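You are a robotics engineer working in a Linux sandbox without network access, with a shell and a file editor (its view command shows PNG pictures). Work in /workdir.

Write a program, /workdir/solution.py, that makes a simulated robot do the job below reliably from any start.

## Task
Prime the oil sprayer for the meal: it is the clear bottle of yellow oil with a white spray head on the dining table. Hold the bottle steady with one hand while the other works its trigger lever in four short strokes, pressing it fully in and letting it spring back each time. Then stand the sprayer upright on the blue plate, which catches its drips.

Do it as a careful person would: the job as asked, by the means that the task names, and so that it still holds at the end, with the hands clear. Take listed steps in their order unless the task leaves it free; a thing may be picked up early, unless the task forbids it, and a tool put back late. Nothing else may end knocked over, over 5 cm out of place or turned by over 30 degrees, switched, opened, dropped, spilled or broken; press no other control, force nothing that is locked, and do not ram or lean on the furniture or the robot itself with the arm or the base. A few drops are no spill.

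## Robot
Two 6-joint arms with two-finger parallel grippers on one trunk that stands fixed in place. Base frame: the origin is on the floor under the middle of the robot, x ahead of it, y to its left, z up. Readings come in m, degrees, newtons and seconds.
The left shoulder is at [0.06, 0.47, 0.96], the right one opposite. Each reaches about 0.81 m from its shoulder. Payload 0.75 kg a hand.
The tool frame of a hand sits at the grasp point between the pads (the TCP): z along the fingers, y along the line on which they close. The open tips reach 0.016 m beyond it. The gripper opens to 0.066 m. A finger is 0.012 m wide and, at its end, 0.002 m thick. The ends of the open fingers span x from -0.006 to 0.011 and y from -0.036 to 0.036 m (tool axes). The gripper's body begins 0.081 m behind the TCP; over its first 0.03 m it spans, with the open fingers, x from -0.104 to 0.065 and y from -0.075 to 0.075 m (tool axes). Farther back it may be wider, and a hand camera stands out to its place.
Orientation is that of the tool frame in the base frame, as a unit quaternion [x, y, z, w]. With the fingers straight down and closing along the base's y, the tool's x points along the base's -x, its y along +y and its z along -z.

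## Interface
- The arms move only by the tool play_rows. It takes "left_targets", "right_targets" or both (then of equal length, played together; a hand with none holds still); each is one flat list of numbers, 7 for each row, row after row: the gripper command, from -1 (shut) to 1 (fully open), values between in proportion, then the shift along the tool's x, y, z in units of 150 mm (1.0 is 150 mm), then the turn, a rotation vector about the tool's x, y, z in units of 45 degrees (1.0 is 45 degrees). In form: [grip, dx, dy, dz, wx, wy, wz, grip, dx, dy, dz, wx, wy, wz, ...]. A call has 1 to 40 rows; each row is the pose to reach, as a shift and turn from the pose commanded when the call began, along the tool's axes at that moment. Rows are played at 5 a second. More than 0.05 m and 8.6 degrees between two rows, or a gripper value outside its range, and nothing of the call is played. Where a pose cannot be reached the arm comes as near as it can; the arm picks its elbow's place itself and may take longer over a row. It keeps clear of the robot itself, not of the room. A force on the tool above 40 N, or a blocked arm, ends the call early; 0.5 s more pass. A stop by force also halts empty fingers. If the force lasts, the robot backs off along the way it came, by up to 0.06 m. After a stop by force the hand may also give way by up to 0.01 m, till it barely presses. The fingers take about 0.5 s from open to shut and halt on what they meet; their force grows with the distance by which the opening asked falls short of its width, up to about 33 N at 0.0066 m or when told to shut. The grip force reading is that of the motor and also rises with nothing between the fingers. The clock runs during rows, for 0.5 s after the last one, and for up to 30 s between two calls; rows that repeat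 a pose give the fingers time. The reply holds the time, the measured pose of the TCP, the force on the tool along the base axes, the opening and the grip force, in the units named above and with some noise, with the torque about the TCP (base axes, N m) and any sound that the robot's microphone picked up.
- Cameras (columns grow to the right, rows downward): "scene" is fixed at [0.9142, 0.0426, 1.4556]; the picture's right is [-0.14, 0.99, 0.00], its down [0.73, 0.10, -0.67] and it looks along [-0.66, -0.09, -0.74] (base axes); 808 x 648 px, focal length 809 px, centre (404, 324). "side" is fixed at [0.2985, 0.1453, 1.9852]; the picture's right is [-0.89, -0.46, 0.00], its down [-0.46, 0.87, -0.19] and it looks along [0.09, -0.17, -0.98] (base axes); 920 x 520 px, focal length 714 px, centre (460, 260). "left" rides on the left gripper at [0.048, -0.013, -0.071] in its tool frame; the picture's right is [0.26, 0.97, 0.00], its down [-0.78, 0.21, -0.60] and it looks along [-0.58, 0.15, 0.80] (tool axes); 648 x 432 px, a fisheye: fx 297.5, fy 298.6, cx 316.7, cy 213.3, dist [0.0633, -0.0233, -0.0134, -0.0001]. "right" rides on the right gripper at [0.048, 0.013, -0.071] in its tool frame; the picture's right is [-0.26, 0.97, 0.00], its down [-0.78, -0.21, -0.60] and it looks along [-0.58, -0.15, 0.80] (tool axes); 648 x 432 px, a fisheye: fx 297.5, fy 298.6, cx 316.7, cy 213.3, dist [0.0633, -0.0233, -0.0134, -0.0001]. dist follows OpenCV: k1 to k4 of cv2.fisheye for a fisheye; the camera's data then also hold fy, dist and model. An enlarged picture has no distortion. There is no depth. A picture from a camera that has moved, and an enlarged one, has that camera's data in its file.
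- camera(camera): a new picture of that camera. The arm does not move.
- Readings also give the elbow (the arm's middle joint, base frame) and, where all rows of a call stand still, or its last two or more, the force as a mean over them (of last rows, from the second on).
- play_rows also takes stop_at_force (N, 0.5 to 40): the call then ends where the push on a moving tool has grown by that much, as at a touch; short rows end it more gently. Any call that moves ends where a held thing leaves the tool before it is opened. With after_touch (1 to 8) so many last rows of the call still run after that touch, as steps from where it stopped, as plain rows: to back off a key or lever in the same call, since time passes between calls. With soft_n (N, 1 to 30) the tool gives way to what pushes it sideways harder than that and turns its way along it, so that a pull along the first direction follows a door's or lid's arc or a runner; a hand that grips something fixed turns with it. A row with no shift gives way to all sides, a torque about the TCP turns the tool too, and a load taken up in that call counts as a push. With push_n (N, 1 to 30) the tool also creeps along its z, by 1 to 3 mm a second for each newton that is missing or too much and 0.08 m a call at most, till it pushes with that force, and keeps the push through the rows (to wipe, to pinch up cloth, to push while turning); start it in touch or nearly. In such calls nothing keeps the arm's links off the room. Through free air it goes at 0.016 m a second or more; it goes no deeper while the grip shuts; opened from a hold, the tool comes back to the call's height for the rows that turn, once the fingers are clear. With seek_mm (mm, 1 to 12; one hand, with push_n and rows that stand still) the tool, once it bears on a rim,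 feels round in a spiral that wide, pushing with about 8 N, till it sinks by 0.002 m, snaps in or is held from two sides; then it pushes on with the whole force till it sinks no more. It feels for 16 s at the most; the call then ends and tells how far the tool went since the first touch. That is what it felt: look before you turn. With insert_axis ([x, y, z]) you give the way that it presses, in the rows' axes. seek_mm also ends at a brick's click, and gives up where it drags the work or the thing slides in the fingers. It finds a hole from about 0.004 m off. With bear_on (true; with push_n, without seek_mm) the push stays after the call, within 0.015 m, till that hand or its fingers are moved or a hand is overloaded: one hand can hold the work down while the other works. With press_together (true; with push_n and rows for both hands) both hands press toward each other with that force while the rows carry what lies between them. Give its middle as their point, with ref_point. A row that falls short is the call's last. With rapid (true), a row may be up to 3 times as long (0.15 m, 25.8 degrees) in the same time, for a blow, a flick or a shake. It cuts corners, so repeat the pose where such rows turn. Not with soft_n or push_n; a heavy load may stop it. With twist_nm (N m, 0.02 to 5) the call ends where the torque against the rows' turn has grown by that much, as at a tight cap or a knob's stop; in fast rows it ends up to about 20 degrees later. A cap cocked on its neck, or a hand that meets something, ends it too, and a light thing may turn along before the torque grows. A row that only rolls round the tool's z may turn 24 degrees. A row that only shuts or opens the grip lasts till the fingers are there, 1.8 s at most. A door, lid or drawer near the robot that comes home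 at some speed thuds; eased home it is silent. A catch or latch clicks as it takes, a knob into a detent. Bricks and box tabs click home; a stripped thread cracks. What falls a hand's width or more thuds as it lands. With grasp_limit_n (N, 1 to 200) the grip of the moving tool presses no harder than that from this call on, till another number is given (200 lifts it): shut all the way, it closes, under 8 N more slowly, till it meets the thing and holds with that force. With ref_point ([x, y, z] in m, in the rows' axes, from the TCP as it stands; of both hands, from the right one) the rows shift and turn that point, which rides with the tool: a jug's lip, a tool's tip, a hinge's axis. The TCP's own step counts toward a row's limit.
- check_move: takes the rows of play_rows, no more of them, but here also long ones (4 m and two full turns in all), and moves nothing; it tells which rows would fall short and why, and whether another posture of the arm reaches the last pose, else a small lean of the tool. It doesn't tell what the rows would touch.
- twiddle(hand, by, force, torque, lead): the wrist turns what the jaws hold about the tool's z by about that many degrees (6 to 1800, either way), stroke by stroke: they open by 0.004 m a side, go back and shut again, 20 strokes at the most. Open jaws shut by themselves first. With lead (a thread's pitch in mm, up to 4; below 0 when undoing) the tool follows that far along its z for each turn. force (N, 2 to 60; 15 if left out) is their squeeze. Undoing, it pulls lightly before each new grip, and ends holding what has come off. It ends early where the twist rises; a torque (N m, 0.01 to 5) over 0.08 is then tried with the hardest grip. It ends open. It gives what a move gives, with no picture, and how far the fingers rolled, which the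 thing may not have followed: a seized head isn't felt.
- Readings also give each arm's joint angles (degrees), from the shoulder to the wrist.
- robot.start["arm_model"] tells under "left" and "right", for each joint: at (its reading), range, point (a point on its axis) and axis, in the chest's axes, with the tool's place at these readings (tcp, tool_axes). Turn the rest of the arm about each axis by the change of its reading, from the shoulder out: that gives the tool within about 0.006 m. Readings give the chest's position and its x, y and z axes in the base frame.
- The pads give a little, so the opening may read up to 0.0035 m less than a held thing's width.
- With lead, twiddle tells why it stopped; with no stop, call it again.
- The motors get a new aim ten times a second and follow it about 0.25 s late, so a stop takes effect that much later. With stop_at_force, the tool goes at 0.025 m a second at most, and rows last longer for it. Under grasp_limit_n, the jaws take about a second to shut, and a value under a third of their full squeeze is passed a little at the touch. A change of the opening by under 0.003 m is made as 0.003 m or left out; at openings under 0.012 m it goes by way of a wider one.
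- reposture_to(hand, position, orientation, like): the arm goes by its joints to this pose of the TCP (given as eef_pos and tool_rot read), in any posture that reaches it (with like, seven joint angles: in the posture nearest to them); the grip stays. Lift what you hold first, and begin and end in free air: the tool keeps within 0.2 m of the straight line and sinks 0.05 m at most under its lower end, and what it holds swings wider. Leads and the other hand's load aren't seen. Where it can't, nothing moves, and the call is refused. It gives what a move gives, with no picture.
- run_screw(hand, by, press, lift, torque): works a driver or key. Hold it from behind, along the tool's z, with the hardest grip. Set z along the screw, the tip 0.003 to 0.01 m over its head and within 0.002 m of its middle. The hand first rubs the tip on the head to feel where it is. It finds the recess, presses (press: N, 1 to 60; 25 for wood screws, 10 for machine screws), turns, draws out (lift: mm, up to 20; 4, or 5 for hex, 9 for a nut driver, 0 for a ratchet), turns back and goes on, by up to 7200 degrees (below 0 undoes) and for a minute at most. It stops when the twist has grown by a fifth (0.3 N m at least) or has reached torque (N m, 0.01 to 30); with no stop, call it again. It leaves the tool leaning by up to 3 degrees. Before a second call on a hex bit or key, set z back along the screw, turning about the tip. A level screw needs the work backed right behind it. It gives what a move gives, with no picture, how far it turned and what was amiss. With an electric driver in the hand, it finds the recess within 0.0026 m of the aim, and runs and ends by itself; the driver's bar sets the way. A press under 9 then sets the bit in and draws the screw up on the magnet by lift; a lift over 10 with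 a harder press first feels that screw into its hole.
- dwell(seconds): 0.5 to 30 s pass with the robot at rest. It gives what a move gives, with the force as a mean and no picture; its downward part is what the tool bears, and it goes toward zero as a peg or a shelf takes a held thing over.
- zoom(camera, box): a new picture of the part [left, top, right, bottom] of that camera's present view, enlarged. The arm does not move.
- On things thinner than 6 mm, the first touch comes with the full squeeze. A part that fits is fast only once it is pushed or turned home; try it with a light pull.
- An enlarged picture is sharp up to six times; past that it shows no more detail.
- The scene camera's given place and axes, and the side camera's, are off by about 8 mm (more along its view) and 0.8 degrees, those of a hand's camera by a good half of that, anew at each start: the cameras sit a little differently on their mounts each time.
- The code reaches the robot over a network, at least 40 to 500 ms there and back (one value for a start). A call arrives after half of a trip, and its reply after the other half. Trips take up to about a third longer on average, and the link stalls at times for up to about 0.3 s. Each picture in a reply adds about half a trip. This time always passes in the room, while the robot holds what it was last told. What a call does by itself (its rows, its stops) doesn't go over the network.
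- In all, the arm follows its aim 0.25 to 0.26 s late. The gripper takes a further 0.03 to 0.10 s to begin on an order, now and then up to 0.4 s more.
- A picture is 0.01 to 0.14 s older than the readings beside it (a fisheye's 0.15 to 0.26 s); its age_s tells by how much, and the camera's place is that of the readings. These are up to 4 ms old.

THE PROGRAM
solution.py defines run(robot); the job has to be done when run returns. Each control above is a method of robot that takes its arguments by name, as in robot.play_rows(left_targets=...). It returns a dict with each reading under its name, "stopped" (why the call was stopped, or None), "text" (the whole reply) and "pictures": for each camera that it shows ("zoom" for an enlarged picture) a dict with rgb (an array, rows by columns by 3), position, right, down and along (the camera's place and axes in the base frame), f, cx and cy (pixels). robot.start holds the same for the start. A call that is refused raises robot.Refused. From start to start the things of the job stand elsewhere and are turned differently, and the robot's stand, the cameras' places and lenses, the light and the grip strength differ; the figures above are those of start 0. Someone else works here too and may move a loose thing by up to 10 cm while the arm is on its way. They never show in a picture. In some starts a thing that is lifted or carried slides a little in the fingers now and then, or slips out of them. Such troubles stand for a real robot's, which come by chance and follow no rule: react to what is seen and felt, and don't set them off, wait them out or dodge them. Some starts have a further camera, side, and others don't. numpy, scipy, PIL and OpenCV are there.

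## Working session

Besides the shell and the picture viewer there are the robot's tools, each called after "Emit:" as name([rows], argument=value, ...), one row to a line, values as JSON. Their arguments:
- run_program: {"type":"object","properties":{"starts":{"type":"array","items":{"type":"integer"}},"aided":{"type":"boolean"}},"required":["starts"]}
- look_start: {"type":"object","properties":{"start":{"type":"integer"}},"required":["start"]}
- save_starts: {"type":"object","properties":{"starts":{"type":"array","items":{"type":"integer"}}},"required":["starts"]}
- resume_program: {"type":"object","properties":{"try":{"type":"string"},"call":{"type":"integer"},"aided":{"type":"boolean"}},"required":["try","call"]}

Start 0 reads:
t: 0.0
left_eef_pos: [0.3256, 0.1393, 1.0231]
left_tool_rot: [0.001, 1.0, 0.005, -0.004]
left_force: [0.3, -0.7, 0.2]
left_wrist_torque: [0.02, -0.05, 0.0]
left_opening: 0.066
left_gripper_force: 0.0
left_joint angles: [51.2, 13.3, 0.0, 79.6, 0.0, 87.9, 51.1]
left_elbow: [0.14, 0.371, 1.238]
right_eef_pos: [0.307, -0.1761, 1.0737]
right_tool_rot: [-0.001, 1.0, -0.003, -0.004]
right_force: [0.2, 0.8, -0.1]
right_wrist_torque: [0.01, 0.02, 0.0]
right_opening: 0.066
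right_gripper_force: 0.1
right_joint angles: [49.9, 5.3, 0.0, 80.9, 0.1, 94.5, 49.8]
right_elbow: [0.1162, -0.403, 1.2532]
chest position: [-0.0001, -0.0001, 0.96]
chest axes: [[1.0, 0.0, 0.0], [0.0, 1.0, 0.0], [0.0, 0.0, 1.0]]
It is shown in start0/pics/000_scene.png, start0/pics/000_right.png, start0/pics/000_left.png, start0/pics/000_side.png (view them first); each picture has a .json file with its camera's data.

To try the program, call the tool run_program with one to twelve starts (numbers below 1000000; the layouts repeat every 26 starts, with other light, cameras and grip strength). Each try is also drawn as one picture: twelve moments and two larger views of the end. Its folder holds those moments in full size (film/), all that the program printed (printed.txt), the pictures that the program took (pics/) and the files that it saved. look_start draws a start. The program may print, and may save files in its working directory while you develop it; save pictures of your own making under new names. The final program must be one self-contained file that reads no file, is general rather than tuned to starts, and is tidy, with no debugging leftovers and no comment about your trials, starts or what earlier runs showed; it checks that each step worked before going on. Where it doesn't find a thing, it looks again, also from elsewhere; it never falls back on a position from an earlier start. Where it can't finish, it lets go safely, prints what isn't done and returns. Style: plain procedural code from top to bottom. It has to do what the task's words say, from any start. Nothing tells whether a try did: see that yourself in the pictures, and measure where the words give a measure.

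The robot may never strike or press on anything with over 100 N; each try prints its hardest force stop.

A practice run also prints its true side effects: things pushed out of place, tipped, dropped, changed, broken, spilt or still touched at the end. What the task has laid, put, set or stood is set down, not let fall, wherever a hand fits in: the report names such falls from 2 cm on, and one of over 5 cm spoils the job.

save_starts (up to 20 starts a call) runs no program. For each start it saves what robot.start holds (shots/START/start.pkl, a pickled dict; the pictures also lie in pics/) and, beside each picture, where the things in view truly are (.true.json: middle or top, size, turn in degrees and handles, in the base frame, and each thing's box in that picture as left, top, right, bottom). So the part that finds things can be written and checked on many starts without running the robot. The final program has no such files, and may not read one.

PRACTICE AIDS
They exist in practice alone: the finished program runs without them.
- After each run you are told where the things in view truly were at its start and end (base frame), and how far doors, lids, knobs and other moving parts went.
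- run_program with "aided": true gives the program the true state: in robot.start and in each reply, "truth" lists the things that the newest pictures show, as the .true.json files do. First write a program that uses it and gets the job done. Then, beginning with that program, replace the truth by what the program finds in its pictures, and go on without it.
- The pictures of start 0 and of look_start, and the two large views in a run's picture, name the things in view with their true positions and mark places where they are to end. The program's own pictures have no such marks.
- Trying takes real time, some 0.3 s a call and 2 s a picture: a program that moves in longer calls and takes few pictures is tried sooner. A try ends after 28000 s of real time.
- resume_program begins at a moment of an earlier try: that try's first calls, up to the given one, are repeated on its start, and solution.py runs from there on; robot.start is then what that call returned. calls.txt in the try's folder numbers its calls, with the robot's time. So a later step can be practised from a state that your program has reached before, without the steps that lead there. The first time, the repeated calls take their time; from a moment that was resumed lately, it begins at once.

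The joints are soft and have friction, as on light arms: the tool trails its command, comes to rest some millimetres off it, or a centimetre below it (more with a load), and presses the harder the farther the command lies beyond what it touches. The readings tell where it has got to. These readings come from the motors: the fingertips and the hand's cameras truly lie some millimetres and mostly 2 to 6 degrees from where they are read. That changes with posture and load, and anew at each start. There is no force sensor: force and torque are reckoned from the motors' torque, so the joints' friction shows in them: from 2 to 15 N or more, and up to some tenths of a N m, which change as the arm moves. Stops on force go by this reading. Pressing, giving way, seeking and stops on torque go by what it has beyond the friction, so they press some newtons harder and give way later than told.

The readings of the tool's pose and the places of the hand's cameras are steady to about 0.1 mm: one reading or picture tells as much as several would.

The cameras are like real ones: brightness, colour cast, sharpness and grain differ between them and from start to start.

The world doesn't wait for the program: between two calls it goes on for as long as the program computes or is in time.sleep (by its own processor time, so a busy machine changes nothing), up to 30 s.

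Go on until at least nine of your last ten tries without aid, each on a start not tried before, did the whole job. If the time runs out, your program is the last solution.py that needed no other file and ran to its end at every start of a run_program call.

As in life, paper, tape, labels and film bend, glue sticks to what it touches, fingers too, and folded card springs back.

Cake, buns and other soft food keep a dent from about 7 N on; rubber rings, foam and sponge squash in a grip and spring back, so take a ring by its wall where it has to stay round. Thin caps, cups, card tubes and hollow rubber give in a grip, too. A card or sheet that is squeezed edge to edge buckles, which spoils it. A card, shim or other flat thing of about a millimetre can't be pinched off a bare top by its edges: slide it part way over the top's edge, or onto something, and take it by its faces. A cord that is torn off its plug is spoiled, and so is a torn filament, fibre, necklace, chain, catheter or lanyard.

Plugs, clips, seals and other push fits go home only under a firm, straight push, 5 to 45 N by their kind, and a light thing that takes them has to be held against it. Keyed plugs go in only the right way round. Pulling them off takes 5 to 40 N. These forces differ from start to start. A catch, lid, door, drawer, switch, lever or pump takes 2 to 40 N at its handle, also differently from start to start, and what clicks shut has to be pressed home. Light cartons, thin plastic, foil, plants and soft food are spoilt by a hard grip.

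```bash
cd /workdir; ls -laR . | head -60; for f in start0/pics/*.json; do echo $f; cat $f; echo; done; nproc; free -g; python3 -V; pip list 2>/dev/null
```

```text
.:
total 16
drwxr-xr-x  4 agent agent 4096 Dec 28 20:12 .
drwxr-xr-x 22 root  root  4096 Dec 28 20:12 ..
drwxr-xr-x  2 agent agent 4096 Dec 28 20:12 pics
drwxr-xr-x  3 agent agent 4096 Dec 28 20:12 start0

./pics:
total 8
drwxr-xr-x 2 agent agent 4096 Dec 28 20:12 .
drwxr-xr-x 4 agent agent 4096 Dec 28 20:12 ..

./start0:
total 12
drwxr-xr-x 3 agent agent 4096 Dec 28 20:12 .
drwxr-xr-x 4 agent agent 4096 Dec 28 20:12 ..
drwxr-xr-x 2 agent agent 4096 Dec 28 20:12 pics

./start0/pics:
total 2044
drwxr-xr-x 2 agent agent   4096 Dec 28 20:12 .
drwxr-xr-x 3 agent agent   4096 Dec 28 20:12 ..
-rw-r--r-- 1 agent agent    275 Jan  1  1970 000_left.json
-rw-r--r-- 1 agent agent 409838 Jan  1  1970 000_left.png
-rw-r--r-- 1 agent agent    277 Jan  1  1970 000_right.json
-rw-r--r-- 1 agent agent 372458 Jan  1  1970 000_right.png
-rw-r--r-- 1 agent agent    197 Jan  1  1970 000_scene.json
-rw-r--r-- 1 agent agent 607115 Jan  1  1970 000_scene.png
-rw-r--r-- 1 agent agent    199 Jan  1  1970 000_side.json
-rw-r--r-- 1 agent agent 667815 Jan  1  1970 000_side.png
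start0/pics/000_left.json
{"position": [0.2784, 0.1255, 1.0941], "right": [-0.2546, 0.967, 0.0109], "down": [0.7806, 0.1988, 0.5924], "along": [0.5707, 0.1594, -0.8055], "f": 297.5, "cx": 316.7, "cy": 213.3, "fy": 298.6, "dist": [0.0633, -0.0233, -0.0134, -0.0001], "model": "fisheye", "age_s": 0.211}
start0/pics/000_right.json
{"position": [0.2594, -0.1632, 1.1449], "right": [0.2544, 0.967, -0.0102], "down": [0.781, -0.1992, 0.5919], "along": [0.5703, -0.1586, -0.8059], "f": 297.5, "cx": 316.7, "cy": 213.3, "fy": 298.6, "dist": [0.0633, -0.0233, -0.0134, -0.0001], "model": "fisheye", "age_s": 0.232}
start0/pics/000_scene.json
{"position": [0.9142, 0.0426, 1.4556], "right": [-0.1357, 0.9908, 0.0], "down": [0.7345, 0.1006, -0.6711], "along": [-0.6649, -0.0911, -0.7414], "f": 808.8, "cx": 404.0, "cy": 324.0, "age_s": 0.04}
start0/pics/000_side.json
{"position": [0.2985, 0.1453, 1.9852], "right": [-0.8854, -0.4649, 0.0], "down": [-0.4562, 0.8688, -0.1927], "along": [0.0896, -0.1706, -0.9813], "f": 714.3, "cx": 460.0, "cy": 260.0, "age_s": 0.027}
2
               total        used        free      shared  buff/cache   available
Mem:               3           0           3           0           0           3
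Swap:              0           0           0
Python 3.13.15
```

View /workdir/start0/pics/000_scene.png

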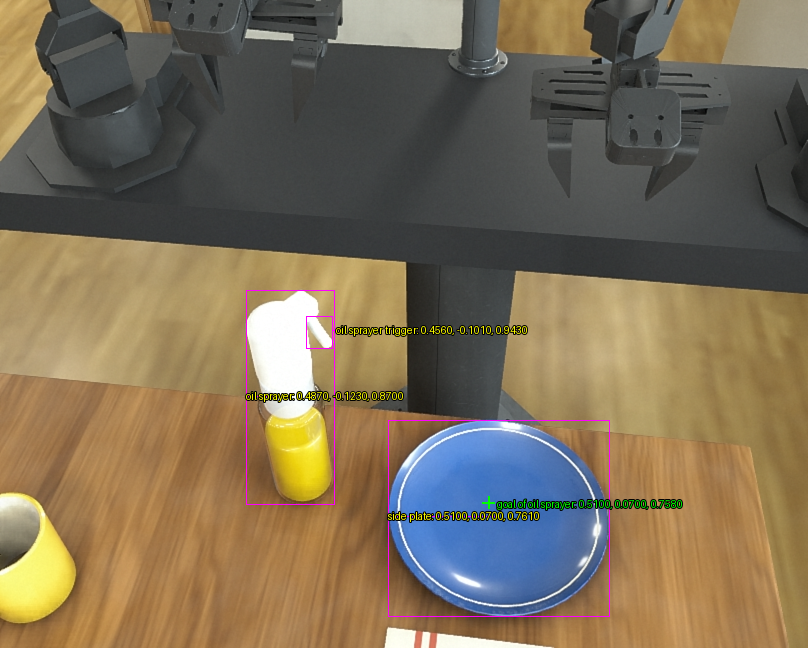

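View /workdir/start0/pics/000_side.png

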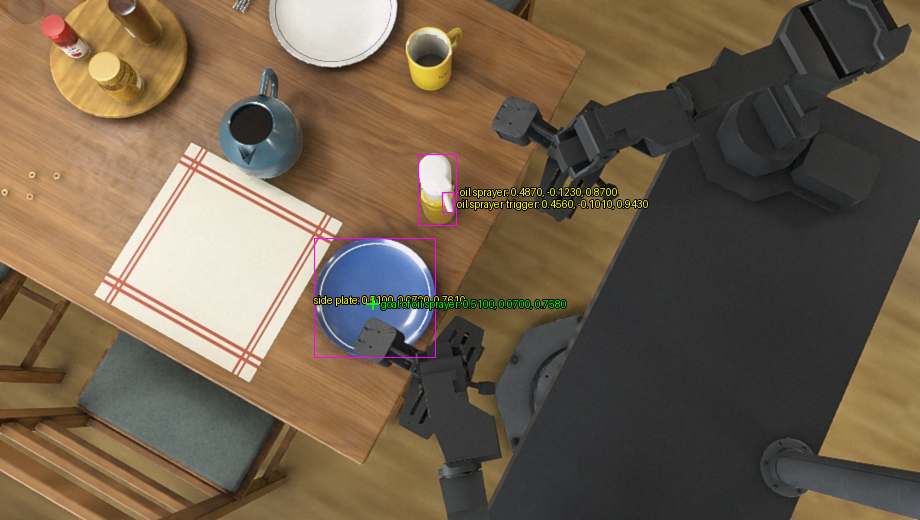

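View /workdir/start0/pics/000_left.png

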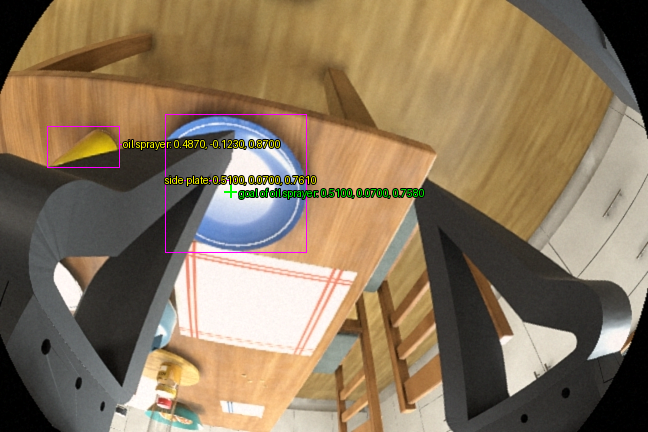

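View /workdir/start0/pics/000_right.png

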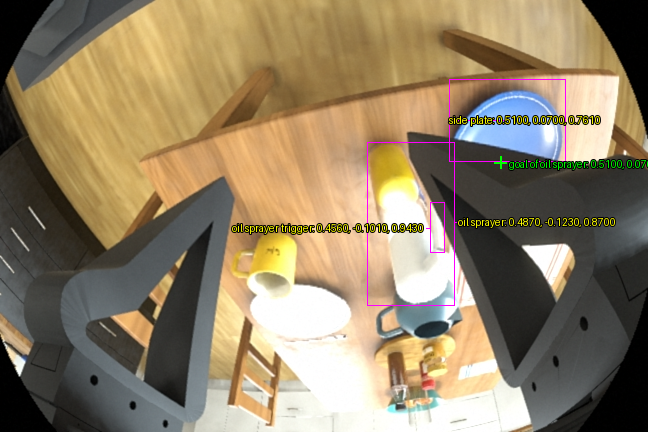

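Emit:
save_starts(starts=[0,1,2,3,4,5,6,7,8,9,10,11,12,13,14,15,16,17,18,19])

```text
shots/0: start.pkl, pics/000_scene.true.json, pics/000_right.true.json, pics/000_left.true.json, pics/000_side.true.json
shots/1: start.pkl, pics/000_scene.true.json, pics/000_right.true.json, pics/000_left.true.json, pics/000_side.true.json
shots/2: start.pkl, pics/000_scene.true.json, pics/000_right.true.json, pics/000_left.true.json, pics/000_side.true.json
shots/3: start.pkl, pics/000_scene.true.json, pics/000_right.true.json, pics/000_left.true.json, pics/000_side.true.json
shots/4: start.pkl, pics/000_scene.true.json, pics/000_right.true.json, pics/000_left.true.json, pics/000_side.true.json
shots/5: start.pkl, pics/000_scene.true.json, pics/000_right.true.json, pics/000_left.true.json, pics/000_side.true.json
shots/6: start.pkl, pics/000_scene.true.json, pics/000_right.true.json, pics/000_left.true.json, pics/000_side.true.json
shots/7: start.pkl, pics/000_scene.true.json, pics/000_right.true.json, pics/000_left.true.json, pics/000_side.true.json
shots/8: start.pkl, pics/000_scene.true.json, pics/000_right.true.json, pics/000_left.true.json, pics/000_side.true.json
shots/9: start.pkl, pics/000_scene.true.json, pics/000_right.true.json, pics/000_left.true.json, pics/000_side.true.json
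shots/10: start.pkl, pics/000_scene.true.json, pics/000_right.true.json, pics/000_left.true.json, pics/000_side.true.json
shots/11: start.pkl, pics/000_scene.true.json, pics/000_right.true.json, pics/000_left.true.json, pics/000_side.true.json
shots/12: start.pkl, pics/000_scene.true.json, pics/000_right.true.json, pics/000_left.true.json, pics/000_side.true.json
shots/13: start.pkl, pics/000_scene.true.json, pics/000_right.true.json, pics/000_left.true.json, pics/000_side.true.json
shots/14: start.pkl, pics/000_scene.true.json, pics/000_right.true.json, pics/000_left.true.json, pics/000_side.true.json
shots/15: start.pkl, pics/000_scene.true.json, pics/000_right.true.json, pics/000_left.true.json, pics/000_side.true.json
shots/16: start.pkl, pics/000_scene.true.json, pics/000_right.true.json, pics/000_left.true.json, pics/000_side.true.json
shots/17: start.pkl, pics/000_scene.true.json, pics/000_right.true.json, pics/000_left.true.json, pics/000_side.true.json
shots/18: start.pkl, pics/000_scene.true.json, pics/000_right.true.json, pics/000_left.true.json, pics/000_side.true.json
shots/19: start.pkl, pics/000_scene.true.json, pics/000_right.true.json, pics/000_left.true.json, pics/000_side.true.json
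```

Emit:
save_starts(starts=[20,21,22,23,24,25])

```text
shots/20: start.pkl, pics/000_scene.true.json, pics/000_right.true.json, pics/000_left.true.json, pics/000_side.true.json
shots/21: start.pkl, pics/000_scene.true.json, pics/000_right.true.json, pics/000_left.true.json, pics/000_side.true.json
shots/22: start.pkl, pics/000_scene.true.json, pics/000_right.true.json, pics/000_left.true.json, pics/000_side.true.json
shots/23: start.pkl, pics/000_scene.true.json, pics/000_right.true.json, pics/000_left.true.json, pics/000_side.true.json
shots/24: start.pkl, pics/000_scene.true.json, pics/000_right.true.json, pics/000_left.true.json, pics/000_side.true.json
shots/25: start.pkl, pics/000_scene.true.json, pics/000_right.true.json, pics/000_left.true.json, pics/000_side.true.json
```

```bash
cd /workdir; ls -R shots/0; cat shots/0/pics/000_scene.true.json; echo; cat shots/0/pics/000_side.true.json; echo; python3 -c "
import pickle,numpy as np
s=pickle.load(open('shots/0/start.pkl','rb'))
for k,v in s.items():
    if k=='pictures':
        for c,p in v.items(): print(c,{a:(b if a!='rgb' else b.shape) for a,b in p.items()})
    else: print(k,repr(v))
"; python3 -c "
import cv2,scipy,numpy,PIL;print(cv2.__version__,scipy.__version__,numpy.__version__,PIL.__version__)
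import matplotlib"
```

```text
shots/0:
pics
start.pkl

shots/0/pics:
000_left.json
000_left.png
000_left.true.json
000_right.json
000_right.png
000_right.true.json
000_scene.json
000_scene.png
000_scene.true.json
000_side.json
000_side.png
000_side.true.json
{"time_s": 0.0, "things": [{"name": "oil sprayer", "centre": [0.487, -0.123, 0.87], "size": [0.068, 0.06, 0.24], "yaw": -35.0, "tilt": 0, "foot_top_z": [0.75, 0.99], "box": [246, 290, 334, 504]}, {"name": "oil sprayer trigger", "centre": [0.456, -0.101, 0.943], "handles": [[0.452, -0.099, 0.93]], "moves": "turns", "axis": [-0.57, -0.82, 0.0], "pivot": [0.465, -0.107, 0.97], "now": -0.0, "shut_open": [0.0, 20.0], "box": [306, 316, 332, 348]}, {"name": "side plate", "centre": [0.51, 0.07, 0.761], "size": [0.21, 0.21, 0.021], "yaw": 90.0, "tilt": 0, "foot_top_z": [0.75, 0.771], "box": [388, 420, 609, 616]}]}
{"time_s": 0.0, "things": [{"name": "oil sprayer", "centre": [0.487, -0.123, 0.87], "size": [0.068, 0.06, 0.24], "yaw": -35.0, "tilt": 0, "foot_top_z": [0.75, 0.99], "box": [418, 154, 456, 225]}, {"name": "oil sprayer trigger", "centre": [0.456, -0.101, 0.943], "handles": [[0.452, -0.099, 0.93]], "moves": "turns", "axis": [-0.57, -0.82, 0.0], "pivot": [0.465, -0.107, 0.97], "now": -0.0, "shut_open": [0.0, 20.0], "box": [442, 192, 453, 212]}, {"name": "side plate", "centre": [0.51, 0.07, 0.761], "size": [0.21, 0.21, 0.021], "yaw": 90.0, "tilt": 0, "foot_top_z": [0.75, 0.771], "box": [314, 238, 435, 357]}]}
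stopped None
text 't: 0.0\nleft_eef_pos: [0.3256, 0.1393, 1.0231]\nleft_tool_rot: [0.001, 1.0, 0.005, -0.004]\nleft_force: [0.3, -0.7, 0.2]\nleft_wrist_torque: [0.02, -0.05, 0.0]\nleft_opening: 0.066\nleft_gripper_force: 0.0\nleft_joint angles: [51.2, 13.3, 0.0, 79.6, 0.0, 87.9, 51.1]\nleft_elbow: [0.14, 0.371, 1.238]\nright_eef_pos: [0.307, -0.1761, 1.0737]\nright_tool_rot: [-0.001, 1.0, -0.003, -0.004]\nright_force: [0.2, 0.8, -0.1]\nright_wrist_torque: [0.01, 0.02, 0.0]\nright_opening: 0.066\nright_gripper_force: 0.1\nright_joint angles: [49.9, 5.3, 0.0, 80.9, 0.1, 94.5, 49.8]\nright_elbow: [0.1162, -0.403, 1.2532]\nchest position: [-0.0001, -0.0001, 0.96]\nchest axes: [[1.0, 0.0, 0.0], [0.0, 1.0, 0.0], [0.0, 0.0, 1.0]]'
t 0.0
left_eef_pos [0.3256, 0.1393, 1.0231]
left_tool_rot [0.001, 1.0, 0.005, -0.004]
left_force [0.3, -0.7, 0.2]
left_wrist_torque [0.02, -0.05, 0.0]
left_opening 0.066
left_gripper_force 0.0
left_joint angles [51.2, 13.3, 0.0, 79.6, 0.0, 87.9, 51.1]
left_elbow [0.14, 0.371, 1.238]
right_eef_pos [0.307, -0.1761, 1.0737]
right_tool_rot [-0.001, 1.0, -0.003, -0.004]
right_force [0.2, 0.8, -0.1]
right_wrist_torque [0.01, 0.02, 0.0]
right_opening 0.066
right_gripper_force 0.1
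right_joint angles [49.9, 5.3, 0.0, 80.9, 0.1, 94.5, 49.8]
right_elbow [0.1162, -0.403, 1.2532]
chest position [-0.0001, -0.0001, 0.96]
chest axes [[1.0, 0.0, 0.0], [0.0, 1.0, 0.0], [0.0, 0.0, 1.0]]
scene {'position': array([0.9142, 0.0426, 1.4556]), 'right': array([-0.1357,  0.9908,  0.    ]), 'down': array([ 0.7345,  0.1006, -0.6711]), 'along': array([-0.6649, -0.0911, -0.7414]), 'f': 808.8, 'cx': 404.0, 'cy': 324.0, 'age_s': 0.04, 'rgb': (648, 808, 3)}
right {'position': array([ 0.2594, -0.1632,  1.1449]), 'right': array([ 0.2544,  0.967 , -0.0102]), 'down': array([ 0.781 , -0.1992,  0.5919]), 'along': array([ 0.5703, -0.1586, -0.8059]), 'f': 297.5, 'cx': 316.7, 'cy': 213.3, 'fy': 298.6, 'dist': array([ 0.0633, -0.0233, -0.0134, -0.0001]), 'model': 'fisheye', 'age_s': 0.232, 'rgb': (432, 648, 3)}
left {'position': array([0.2784, 0.1255, 1.0941]), 'right': array([-0.2546,  0.967 ,  0.0109]), 'down': array([0.7806, 0.1988, 0.5924]), 'along': array([ 0.5707,  0.1594, -0.8055]), 'f': 297.5, 'cx': 316.7, 'cy': 213.3, 'fy': 298.6, 'dist': array([ 0.0633, -0.0233, -0.0134, -0.0001]), 'model': 'fisheye', 'age_s': 0.211, 'rgb': (432, 648, 3)}
side {'position': array([0.2985, 0.1453, 1.9852]), 'right': array([-0.8854, -0.4649,  0.    ]), 'down': array([-0.4562,  0.8688, -0.1927]), 'along': array([ 0.0896, -0.1706, -0.9813]), 'f': 714.3, 'cx': 460.0, 'cy': 260.0, 'age_s': 0.027, 'rgb': (520, 920, 3)}
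arm_model {'left': {'at': [51.21, 13.33, 0.0, 79.56, 0.05, 87.87, 51.07], 'range': [[-175.0, 175.0], [-104.0, 70.0], [0.0, 0.0], [2.0, 178.0], [-175.0, 175.0], [-105.0, 126.0], [-175.0, 175.0]], 'point': [[0.06, 0.47, -0.048], [0.06, 0.47, 0.0], [0.06, 0.47, 0.0], [0.1396, 0.3709, 0.2782], [0.2647, 0.2152, 0.2681], [0.3273, 0.1374, 0.2631], [0.3264, 0.1384, 0.1583]], 'axis': [[0.0, 0.0, -1.0], [0.7795, 0.6264, 0.0], [0.0, 0.0, 0.0], [0.7795, 0.6264, 0.0], [-0.6256, 0.7785, 0.0504], [0.7795, 0.6264, -0.0008], [0.0089, -0.0099, 0.9999]], 'slides': [False, False, False, False, False, False, False], 'tcp': [0.3256, 0.1393, 0.0633], 'tool_axes': [[-1.0, 0.0017, 0.0082], [0.0017, 1.0, 0.0098], [-0.0081, 0.0099, -0.9999]]}, 'right': {'at': [49.88, 5.29, 0.0, 80.85, 0.13, 94.54, 49.78], 'range': [[-175.0, 175.0], [-104.0, 70.0], [0.0, 0.0], [2.0, 178.0], [-175.0, 175.0], [-105.0, 126.0], [-175.0, 175.0]], 'point': [[0.06, -0.47, -0.0481], [0.06, -0.47, 0.0], [0.06, -0.47, 0.0], [0.116, -0.4035, 0.2932], [0.2446, -0.2509, 0.3067], [0.3089, -0.1746, 0.3134], [0.3079, -0.1754, 0.2086]], 'axis': [[0.0, 0.0, 1.0], [-0.7648, 0.6443, 0.0], [0.0, 0.0, 0.0], [-0.7648, 0.6443, 0.0], [0.6429, 0.763, 0.0672], [-0.7648, 0.6442, 0.0022], [-0.0094, -0.0078, -0.9999]], 'slides': [False, False, False, False, False, False, False], 'tcp': [0.3071, -0.1761, 0.1136], 'tool_axes': [[-1.0, -0.0011, 0.0087], [-0.0012, 1.0, -0.0078], [-0.0086, -0.0078, -0.9999]]}}
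4.12.0 1.16.1 2.3.5 12.3.0Traceback (most recent call last):
  File "<string>", line 3, in <module>
    import matplotlib
ModuleNotFoundError: No module named 'matplotlib'
```

```bash
cd /workdir; mkdir -p tools; python3 -c "
import pickle,json,numpy as np
for i in range(26):
    s=pickle.load(open(f'shots/{i}/start.pkl','rb'))
    t={}
    for c in s['pictures']:
        for th in json.load(open(f'shots/{i}/pics/000_{c}.true.json'))['things']: t[th['name']]=th
    o=t['oil sprayer'];g=t['oil sprayer trigger'];p=t['side plate']
    print(i,o['centre'],o['size'],o['yaw'],o['foot_top_z'],'trig',g['handles'][0],g['pivot'],g['axis'],g['shut_open'],'plate',p['centre'],p['size'],[k for k in t if k not in ('oil sprayer','oil sprayer trigger','side plate')])
for i in range(26):
    s=pickle.load(open(f'shots/{i}/start.pkl','rb'))
    sc=s['pictures']['scene']
    print(i,s['left_eef_pos'],s['right_eef_pos'],s['chest position'],list(s['pictures']),sc['position'],sc['along'],sc['f'],sc['rgb'].shape,s['pictures']['left']['f'],s['pictures']['left']['rgb'].shape,s['left_opening'])
"
python3 -c "
import cv2,numpy as np
for part in range(3):
    ims=[cv2.resize(cv2.imread(f'shots/{i}/pics/000_scene.png'),(606,486),interpolation=cv2.INTER_AREA) if i<26 else np.zeros((486,606,3),np.uint8) for i in range(part*9,part*9+9)]
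    for k,im in enumerate(ims): cv2.putText(im,str(part*9+k),(10,30),0,1,(0,0,255),2)
    cv2.imwrite(f'/tmp/m{part}.png',np.vstack([np.hstack(ims[r*3:r*3+3]) for r in range(3)]))
"
```

```text
0 [0.487, -0.123, 0.87] [0.068, 0.06, 0.24] -35.0 [0.75, 0.99] trig [0.452, -0.099, 0.93] [0.465, -0.107, 0.97] [-0.57, -0.82, 0.0] [0.0, 20.0] plate [0.51, 0.07, 0.761] [0.21, 0.21, 0.021] []
1 [0.343, -0.22, 0.87] [0.068, 0.06, 0.24] 175.0 [0.75, 0.99] trig [0.385, -0.224, 0.93] [0.37, -0.223, 0.97] [0.09, 1.0, 0.0] [0.0, 20.0] plate [0.544, 0.019, 0.761] [0.21, 0.21, 0.021] ['mug']
2 [0.59, -0.208, 0.87] [0.068, 0.06, 0.24] 71.0 [0.75, 0.99] trig [0.576, -0.248, 0.93] [0.581, -0.233, 0.97] [0.95, -0.32, 0.0] [0.0, 20.0] plate [0.509, 0.045, 0.761] [0.21, 0.21, 0.021] ['mug']
3 [0.635, -0.182, 0.87] [0.068, 0.06, 0.24] -91.0 [0.75, 0.99] trig [0.636, -0.14, 0.93] [0.636, -0.155, 0.97] [-1.0, 0.02, 0.0] [0.0, 20.0] plate [0.494, 0.074, 0.761] [0.21, 0.21, 0.021] ['mug']
4 [0.536, -0.122, 0.87] [0.068, 0.06, 0.24] -62.0 [0.75, 0.99] trig [0.517, -0.085, 0.93] [0.524, -0.099, 0.97] [-0.89, -0.46, 0.0] [0.0, 20.0] plate [0.51, 0.07, 0.761] [0.21, 0.21, 0.021] []
5 [0.627, -0.172, 0.87] [0.068, 0.06, 0.24] 152.0 [0.75, 0.99] trig [0.663, -0.192, 0.93] [0.65, -0.185, 0.97] [0.47, 0.88, 0.0] [0.0, 20.0] plate [0.51, 0.12, 0.761] [0.21, 0.21, 0.021] ['mug']
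6 [0.559, -0.042, 0.87] [0.068, 0.06, 0.24] -9.0 [0.75, 0.99] trig [0.518, -0.036, 0.93] [0.532, -0.038, 0.97] [-0.16, -0.99, 0.0] [0.0, 20.0] plate [0.51, 0.12, 0.761] [0.21, 0.21, 0.021] ['mug']
7 [0.559, -0.131, 0.87] [0.068, 0.06, 0.24] 138.0 [0.75, 0.99] trig [0.59, -0.159, 0.93] [0.579, -0.149, 0.97] [0.67, 0.74, 0.0] [0.0, 20.0] plate [0.51, 0.07, 0.761] [0.21, 0.21, 0.021] []
8 [0.604, -0.129, 0.87] [0.068, 0.06, 0.24] -47.0 [0.75, 0.99] trig [0.575, -0.099, 0.93] [0.586, -0.109, 0.97] [-0.73, -0.69, 0.0] [0.0, 20.0] plate [0.51, 0.12, 0.761] [0.21, 0.21, 0.021] ['mug']
9 [0.461, -0.06, 0.87] [0.068, 0.06, 0.24] 112.0 [0.75, 0.99] trig [0.477, -0.099, 0.93] [0.471, -0.085, 0.97] [0.93, 0.37, 0.0] [0.0, 20.0] plate [0.47, 0.115, 0.761] [0.21, 0.21, 0.021] []
10 [0.545, -0.191, 0.87] [0.068, 0.06, 0.24] -142.0 [0.75, 0.99] trig [0.578, -0.164, 0.93] [0.566, -0.174, 0.97] [-0.62, 0.78, 0.0] [0.0, 20.0] plate [0.483, -0.018, 0.761] [0.21, 0.21, 0.021] ['mug']
11 [0.536, -0.176, 0.87] [0.068, 0.06, 0.24] -169.0 [0.75, 0.99] trig [0.577, -0.168, 0.93] [0.562, -0.171, 0.97] [-0.2, 0.98, 0.0] [0.0, 20.0] plate [0.478, 0.054, 0.761] [0.21, 0.21, 0.021] ['mug']
12 [0.594, -0.167, 0.87] [0.068, 0.06, 0.24] -135.0 [0.75, 0.99] trig [0.623, -0.137, 0.93] [0.613, -0.148, 0.97] [-0.71, 0.7, 0.0] [0.0, 20.0] plate [0.51, 0.07, 0.761] [0.21, 0.21, 0.021] ['mug']
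13 [0.514, -0.031, 0.87] [0.068, 0.06, 0.24] 62.0 [0.75, 0.99] trig [0.495, -0.068, 0.93] [0.502, -0.054, 0.97] [0.88, -0.47, 0.0] [0.0, 20.0] plate [0.49, 0.236, 0.761] [0.21, 0.21, 0.021] ['mug']
14 [0.607, -0.189, 0.87] [0.068, 0.06, 0.24] 118.0 [0.75, 0.99] trig [0.627, -0.225, 0.93] [0.62, -0.212, 0.97] [0.88, 0.48, 0.0] [0.0, 20.0] plate [0.478, 0.019, 0.761] [0.21, 0.21, 0.021] ['mug']
15 [0.543, -0.187, 0.87] [0.068, 0.06, 0.24] 145.0 [0.75, 0.99] trig [0.578, -0.211, 0.93] [0.565, -0.203, 0.97] [0.57, 0.82, 0.0] [0.0, 20.0] plate [0.56, 0.07, 0.761] [0.21, 0.21, 0.021] ['mug']
16 [0.341, -0.148, 0.87] [0.068, 0.06, 0.24] -23.0 [0.75, 0.99] trig [0.303, -0.132, 0.93] [0.316, -0.138, 0.97] [-0.38, -0.92, 0.0] [0.0, 20.0] plate [0.52, -0.055, 0.761] [0.21, 0.21, 0.021] ['mug', 'tea jug', 'dinner plate']
17 [0.526, -0.168, 0.87] [0.068, 0.06, 0.24] 101.0 [0.75, 0.99] trig [0.534, -0.209, 0.93] [0.531, -0.194, 0.97] [0.98, 0.19, 0.0] [0.0, 20.0] plate [0.525, 0.064, 0.761] [0.21, 0.21, 0.021] []
18 [0.468, -0.111, 0.87] [0.068, 0.06, 0.24] -94.0 [0.75, 0.99] trig [0.471, -0.069, 0.93] [0.47, -0.084, 0.97] [-1.0, 0.07, 0.0] [0.0, 20.0] plate [0.48, 0.164, 0.761] [0.21, 0.21, 0.021] []
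19 [0.34, -0.162, 0.87] [0.068, 0.06, 0.24] -117.0 [0.75, 0.99] trig [0.359, -0.124, 0.93] [0.352, -0.138, 0.97] [-0.89, 0.45, 0.0] [0.0, 20.0] plate [0.552, -0.028, 0.761] [0.21, 0.21, 0.021] ['mug', 'tea jug', 'dinner plate']
20 [0.366, -0.145, 0.87] [0.068, 0.06, 0.24] 93.0 [0.75, 0.99] trig [0.368, -0.187, 0.93] [0.367, -0.172, 0.97] [1.0, 0.05, 0.0] [0.0, 20.0] plate [0.552, -0.028, 0.761] [0.21, 0.21, 0.021] ['mug']
21 [0.675, -0.129, 0.87] [0.068, 0.06, 0.24] -8.0 [0.75, 0.99] trig [0.633, -0.124, 0.93] [0.648, -0.126, 0.97] [-0.13, -0.99, 0.0] [0.0, 20.0] plate [0.508, -0.008, 0.761] [0.21, 0.21, 0.021] []
22 [0.517, -0.038, 0.87] [0.068, 0.06, 0.24] -87.0 [0.75, 0.99] trig [0.514, 0.004, 0.93] [0.515, -0.011, 0.97] [-1.0, -0.06, 0.0] [0.0, 20.0] plate [0.488, 0.249, 0.761] [0.21, 0.21, 0.021] []
23 [0.318, -0.196, 0.87] [0.068, 0.06, 0.24] -109.0 [0.75, 0.99] trig [0.332, -0.156, 0.93] [0.327, -0.17, 0.97] [-0.95, 0.32, 0.0] [0.0, 20.0] plate [0.526, 0.006, 0.761] [0.21, 0.21, 0.021] ['mug', 'tea jug', 'dinner plate']
24 [0.519, -0.131, 0.87] [0.068, 0.06, 0.24] -95.0 [0.75, 0.99] trig [0.523, -0.089, 0.93] [0.522, -0.104, 0.97] [-1.0, 0.09, 0.0] [0.0, 20.0] plate [0.51, 0.07, 0.761] [0.21, 0.21, 0.021] []
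25 [0.515, -0.05, 0.87] [0.068, 0.06, 0.24] -32.0 [0.75, 0.99] trig [0.479, -0.028, 0.93] [0.492, -0.036, 0.97] [-0.53, -0.85, 0.0] [0.0, 20.0] plate [0.51, 0.12, 0.761] [0.21, 0.21, 0.021] []
0 [0.3256, 0.1393, 1.0231] [0.307, -0.1761, 1.0737] [-0.0001, -0.0001, 0.96] ['scene', 'right', 'left', 'side'] [0.9142 0.0426 1.4556] [-0.6649 -0.0911 -0.7414] 808.8 (648, 808, 3) 297.5 (432, 648, 3) 0.066
1 [0.3444, 0.0839, 0.9959] [0.3033, -0.1821, 1.106] [-0.0001, -0.0001, 0.96] ['scene', 'right', 'left', 'side'] [0.9679 0.1808 1.4089] [-0.7142 -0.2946 -0.6349] 765.4 (648, 808, 3) 297.5 (432, 648, 3) 0.0659
2 [0.3354, 0.1137, 0.9962] [0.3616, -0.211, 1.0566] [0.0001, 0.0001, 0.9603] ['scene', 'right', 'left', 'side'] [1.3507 0.0518 1.5026] [-0.8313 -0.1263 -0.5413] 890.2 (648, 808, 3) 297.5 (432, 648, 3) 0.066
3 [0.3267, 0.1366, 0.9965] [0.3447, -0.236, 1.0216] [0.0001, 0.0001, 0.9601] ['scene', 'right', 'left', 'side'] [0.4167 0.8367 1.6025] [ 0.0068 -0.7792 -0.6268] 890.2 (648, 808, 3) 297.5 (432, 648, 3) 0.066
4 [0.3388, 0.1027, 0.9968] [0.3129, -0.7306, 1.0275] [-0.0002, 0.0001, 0.9601] ['scene', 'right', 'left', 'side'] [ 0.235  -0.9877  1.5071] [ 0.1786  0.8706 -0.4584] 890.2 (648, 808, 3) 297.5 (432, 648, 3) 0.066
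5 [0.2702, 0.1068, 1.0823] [0.3814, -0.2245, 1.0188] [-0.0001, -0.0, 0.9599] ['scene', 'right', 'left', 'side'] [0.8525 0.4285 1.4137] [-0.5016 -0.5761 -0.6454] 843.7 (648, 808, 3) 297.5 (432, 648, 3) 0.0661
6 [0.3551, 0.2221, 1.0654] [0.3401, -0.0984, 1.0387] [0.0003, -0.0001, 0.96] ['scene', 'right', 'left', 'side'] [0.9597 0.3671 1.2968] [-0.7256 -0.4448 -0.5251] 890.2 (648, 808, 3) 297.5 (432, 648, 3) 0.066
7 [0.3423, 0.09, 0.9962] [0.3119, -0.7305, 0.9856] [0.0001, 0.0001, 0.9601] ['scene', 'right', 'left', 'side'] [ 1.3267 -0.869   1.662 ] [-0.7433  0.4179 -0.5224] 890.2 (648, 808, 3) 297.5 (432, 648, 3) 0.066
8 [0.3285, 0.1334, 1.0364] [0.3128, -0.1658, 1.0743] [0.0001, 0.0001, 0.9598] ['scene', 'right', 'left', 'side'] [0.5643 0.5483 1.4356] [-0.1772 -0.6933 -0.6985] 822.5 (648, 808, 3) 297.5 (432, 648, 3) 0.066
9 [0.3293, 0.1307, 1.0267] [0.4195, -0.7641, 0.9917] [-0.0002, -0.0001, 0.9601] ['scene', 'right', 'left', 'side'] [ 1.3168 -0.8871  1.6603] [-0.7443  0.4371 -0.505 ] 890.2 (648, 808, 3) 297.5 (432, 648, 3) 0.066
10 [0.3519, 0.0415, 0.9953] [0.3737, -0.3112, 1.0452] [-0.0, 0.0002, 0.96] ['scene', 'right', 'left', 'side'] [ 0.7384 -0.7332  1.7477] [-0.3208  0.6031 -0.7303] 890.2 (648, 808, 3) 297.5 (432, 648, 3) 0.066
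11 [0.3355, 0.1129, 0.9973] [0.355, -0.2212, 1.0723] [0.0, 0.0001, 0.96] ['scene', 'right', 'left', 'side'] [0.9937 0.6171 1.5406] [-0.5444 -0.6146 -0.5709] 890.2 (648, 808, 3) 297.5 (432, 648, 3) 0.066
12 [0.3341, 0.1181, 1.0305] [0.3478, -0.2329, 1.0608] [0.0, -0.0001, 0.9599] ['scene', 'right', 'left', 'side'] [ 0.8662 -0.8689  1.4707] [-0.4218  0.7678 -0.4823] 890.2 (648, 808, 3) 297.5 (432, 648, 3) 0.0661
13 [0.2972, 0.1938, 1.0933] [0.3438, -0.0842, 0.9958] [-0.0001, -0.0001, 0.96] ['scene', 'right', 'left', 'side'] [0.2059 0.7251 1.3155] [ 0.2502 -0.7931 -0.5553] 737.9 (648, 808, 3) 297.5 (432, 648, 3) 0.066
14 [0.348, 0.0666, 1.0193] [0.4068, -0.308, 1.0755] [0.0, -0.0, 0.9601] ['scene', 'right', 'left', 'side'] [ 0.8817 -0.5798  1.8143] [-0.451   0.4406 -0.7762] 890.2 (648, 808, 3) 297.5 (432, 648, 3) 0.0659
15 [0.3314, 0.1253, 0.9974] [0.351, -0.2273, 1.023] [-0.0001, 0.0, 0.9599] ['scene', 'right', 'left', 'side'] [0.8982 0.3637 1.3734] [-0.5797 -0.5398 -0.6104] 890.2 (648, 808, 3) 297.5 (432, 648, 3) 0.066
16 [0.3528, 0.0296, 0.9954] [0.4023, -0.3167, 1.0267] [0.0001, 0.0002, 0.9602] ['scene', 'right', 'left', 'side'] [0.6793 0.4202 1.4332] [-0.3711 -0.6182 -0.6929] 815.6 (648, 808, 3) 297.5 (432, 648, 3) 0.0659
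17 [0.3404, 0.0967, 1.0425] [0.3024, -0.7427, 1.0678] [0.0, -0.0, 0.96] ['scene', 'right', 'left', 'side'] [-0.0325 -0.7558  1.5981] [ 0.4977  0.4999 -0.7088] 717.0 (648, 808, 3) 297.5 (432, 648, 3) 0.066
18 [0.3144, 0.1638, 1.1094] [0.4167, -0.7676, 0.9917] [0.0001, -0.0003, 0.96] ['scene', 'right', 'left', 'side'] [ 1.3319 -0.7502  1.7726] [-0.7387  0.3457 -0.5786] 890.2 (648, 808, 3) 297.5 (432, 648, 3) 0.0661
19 [0.3496, 0.0547, 0.9955] [0.3739, -0.2924, 1.0616] [-0.0001, -0.0001, 0.96] ['scene', 'right', 'left', 'side'] [ 0.9964 -0.105   1.424 ] [-0.7784  0.0181 -0.6275] 861.0 (648, 808, 3) 297.5 (432, 648, 3) 0.0661
20 [0.3437, 0.0851, 1.0346] [0.3372, -0.248, 1.1045] [-0.0, -0.0, 0.96] ['scene', 'right', 'left', 'side'] [0.8763 0.3556 1.3715] [-0.5967 -0.5249 -0.607 ] 764.4 (648, 808, 3) 297.5 (432, 648, 3) 0.066
21 [0.3474, 0.0674, 0.996] [0.3169, -0.1583, 1.035] [0.0, 0.0001, 0.9598] ['scene', 'right', 'left', 'side'] [ 0.7337 -0.4356  1.4812] [-0.385   0.5416 -0.7473] 836.1 (648, 808, 3) 297.5 (432, 648, 3) 0.0659
22 [0.3432, 0.2393, 1.0228] [0.3697, -0.657, 0.9833] [-0.0002, 0.0001, 0.96] ['scene', 'right', 'left', 'side'] [ 1.08   -0.1634  1.6772] [-0.6654  0.0061 -0.7465] 640.2 (648, 808, 3) 297.5 (432, 648, 3) 0.066
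23 [0.348, 0.0642, 0.996] [0.395, -0.2396, 1.0207] [-0.0001, 0.0, 0.9599] ['scene', 'right', 'left', 'side'] [1.0394 0.5141 1.6427] [-0.5798 -0.49   -0.6509] 890.2 (648, 808, 3) 297.5 (432, 648, 3) 0.066
24 [0.3251, 0.1403, 1.0381] [0.3105, -0.7331, 1.013] [-0.0, 0.0001, 0.96] ['scene', 'right', 'left', 'side'] [0.6416 0.3629 1.593 ] [-0.2811 -0.4768 -0.8328] 890.2 (648, 808, 3) 297.5 (432, 648, 3) 0.066
25 [0.3265, 0.1362, 0.9975] [0.422, -0.7637, 0.9776] [0.0001, -0.0, 0.96] ['scene', 'right', 'left', 'side'] [ 0.228  -0.9105  1.6447] [ 0.1753  0.6254 -0.7604] 579.4 (648, 808, 3) 297.5 (432, 648, 3) 0.0659
```

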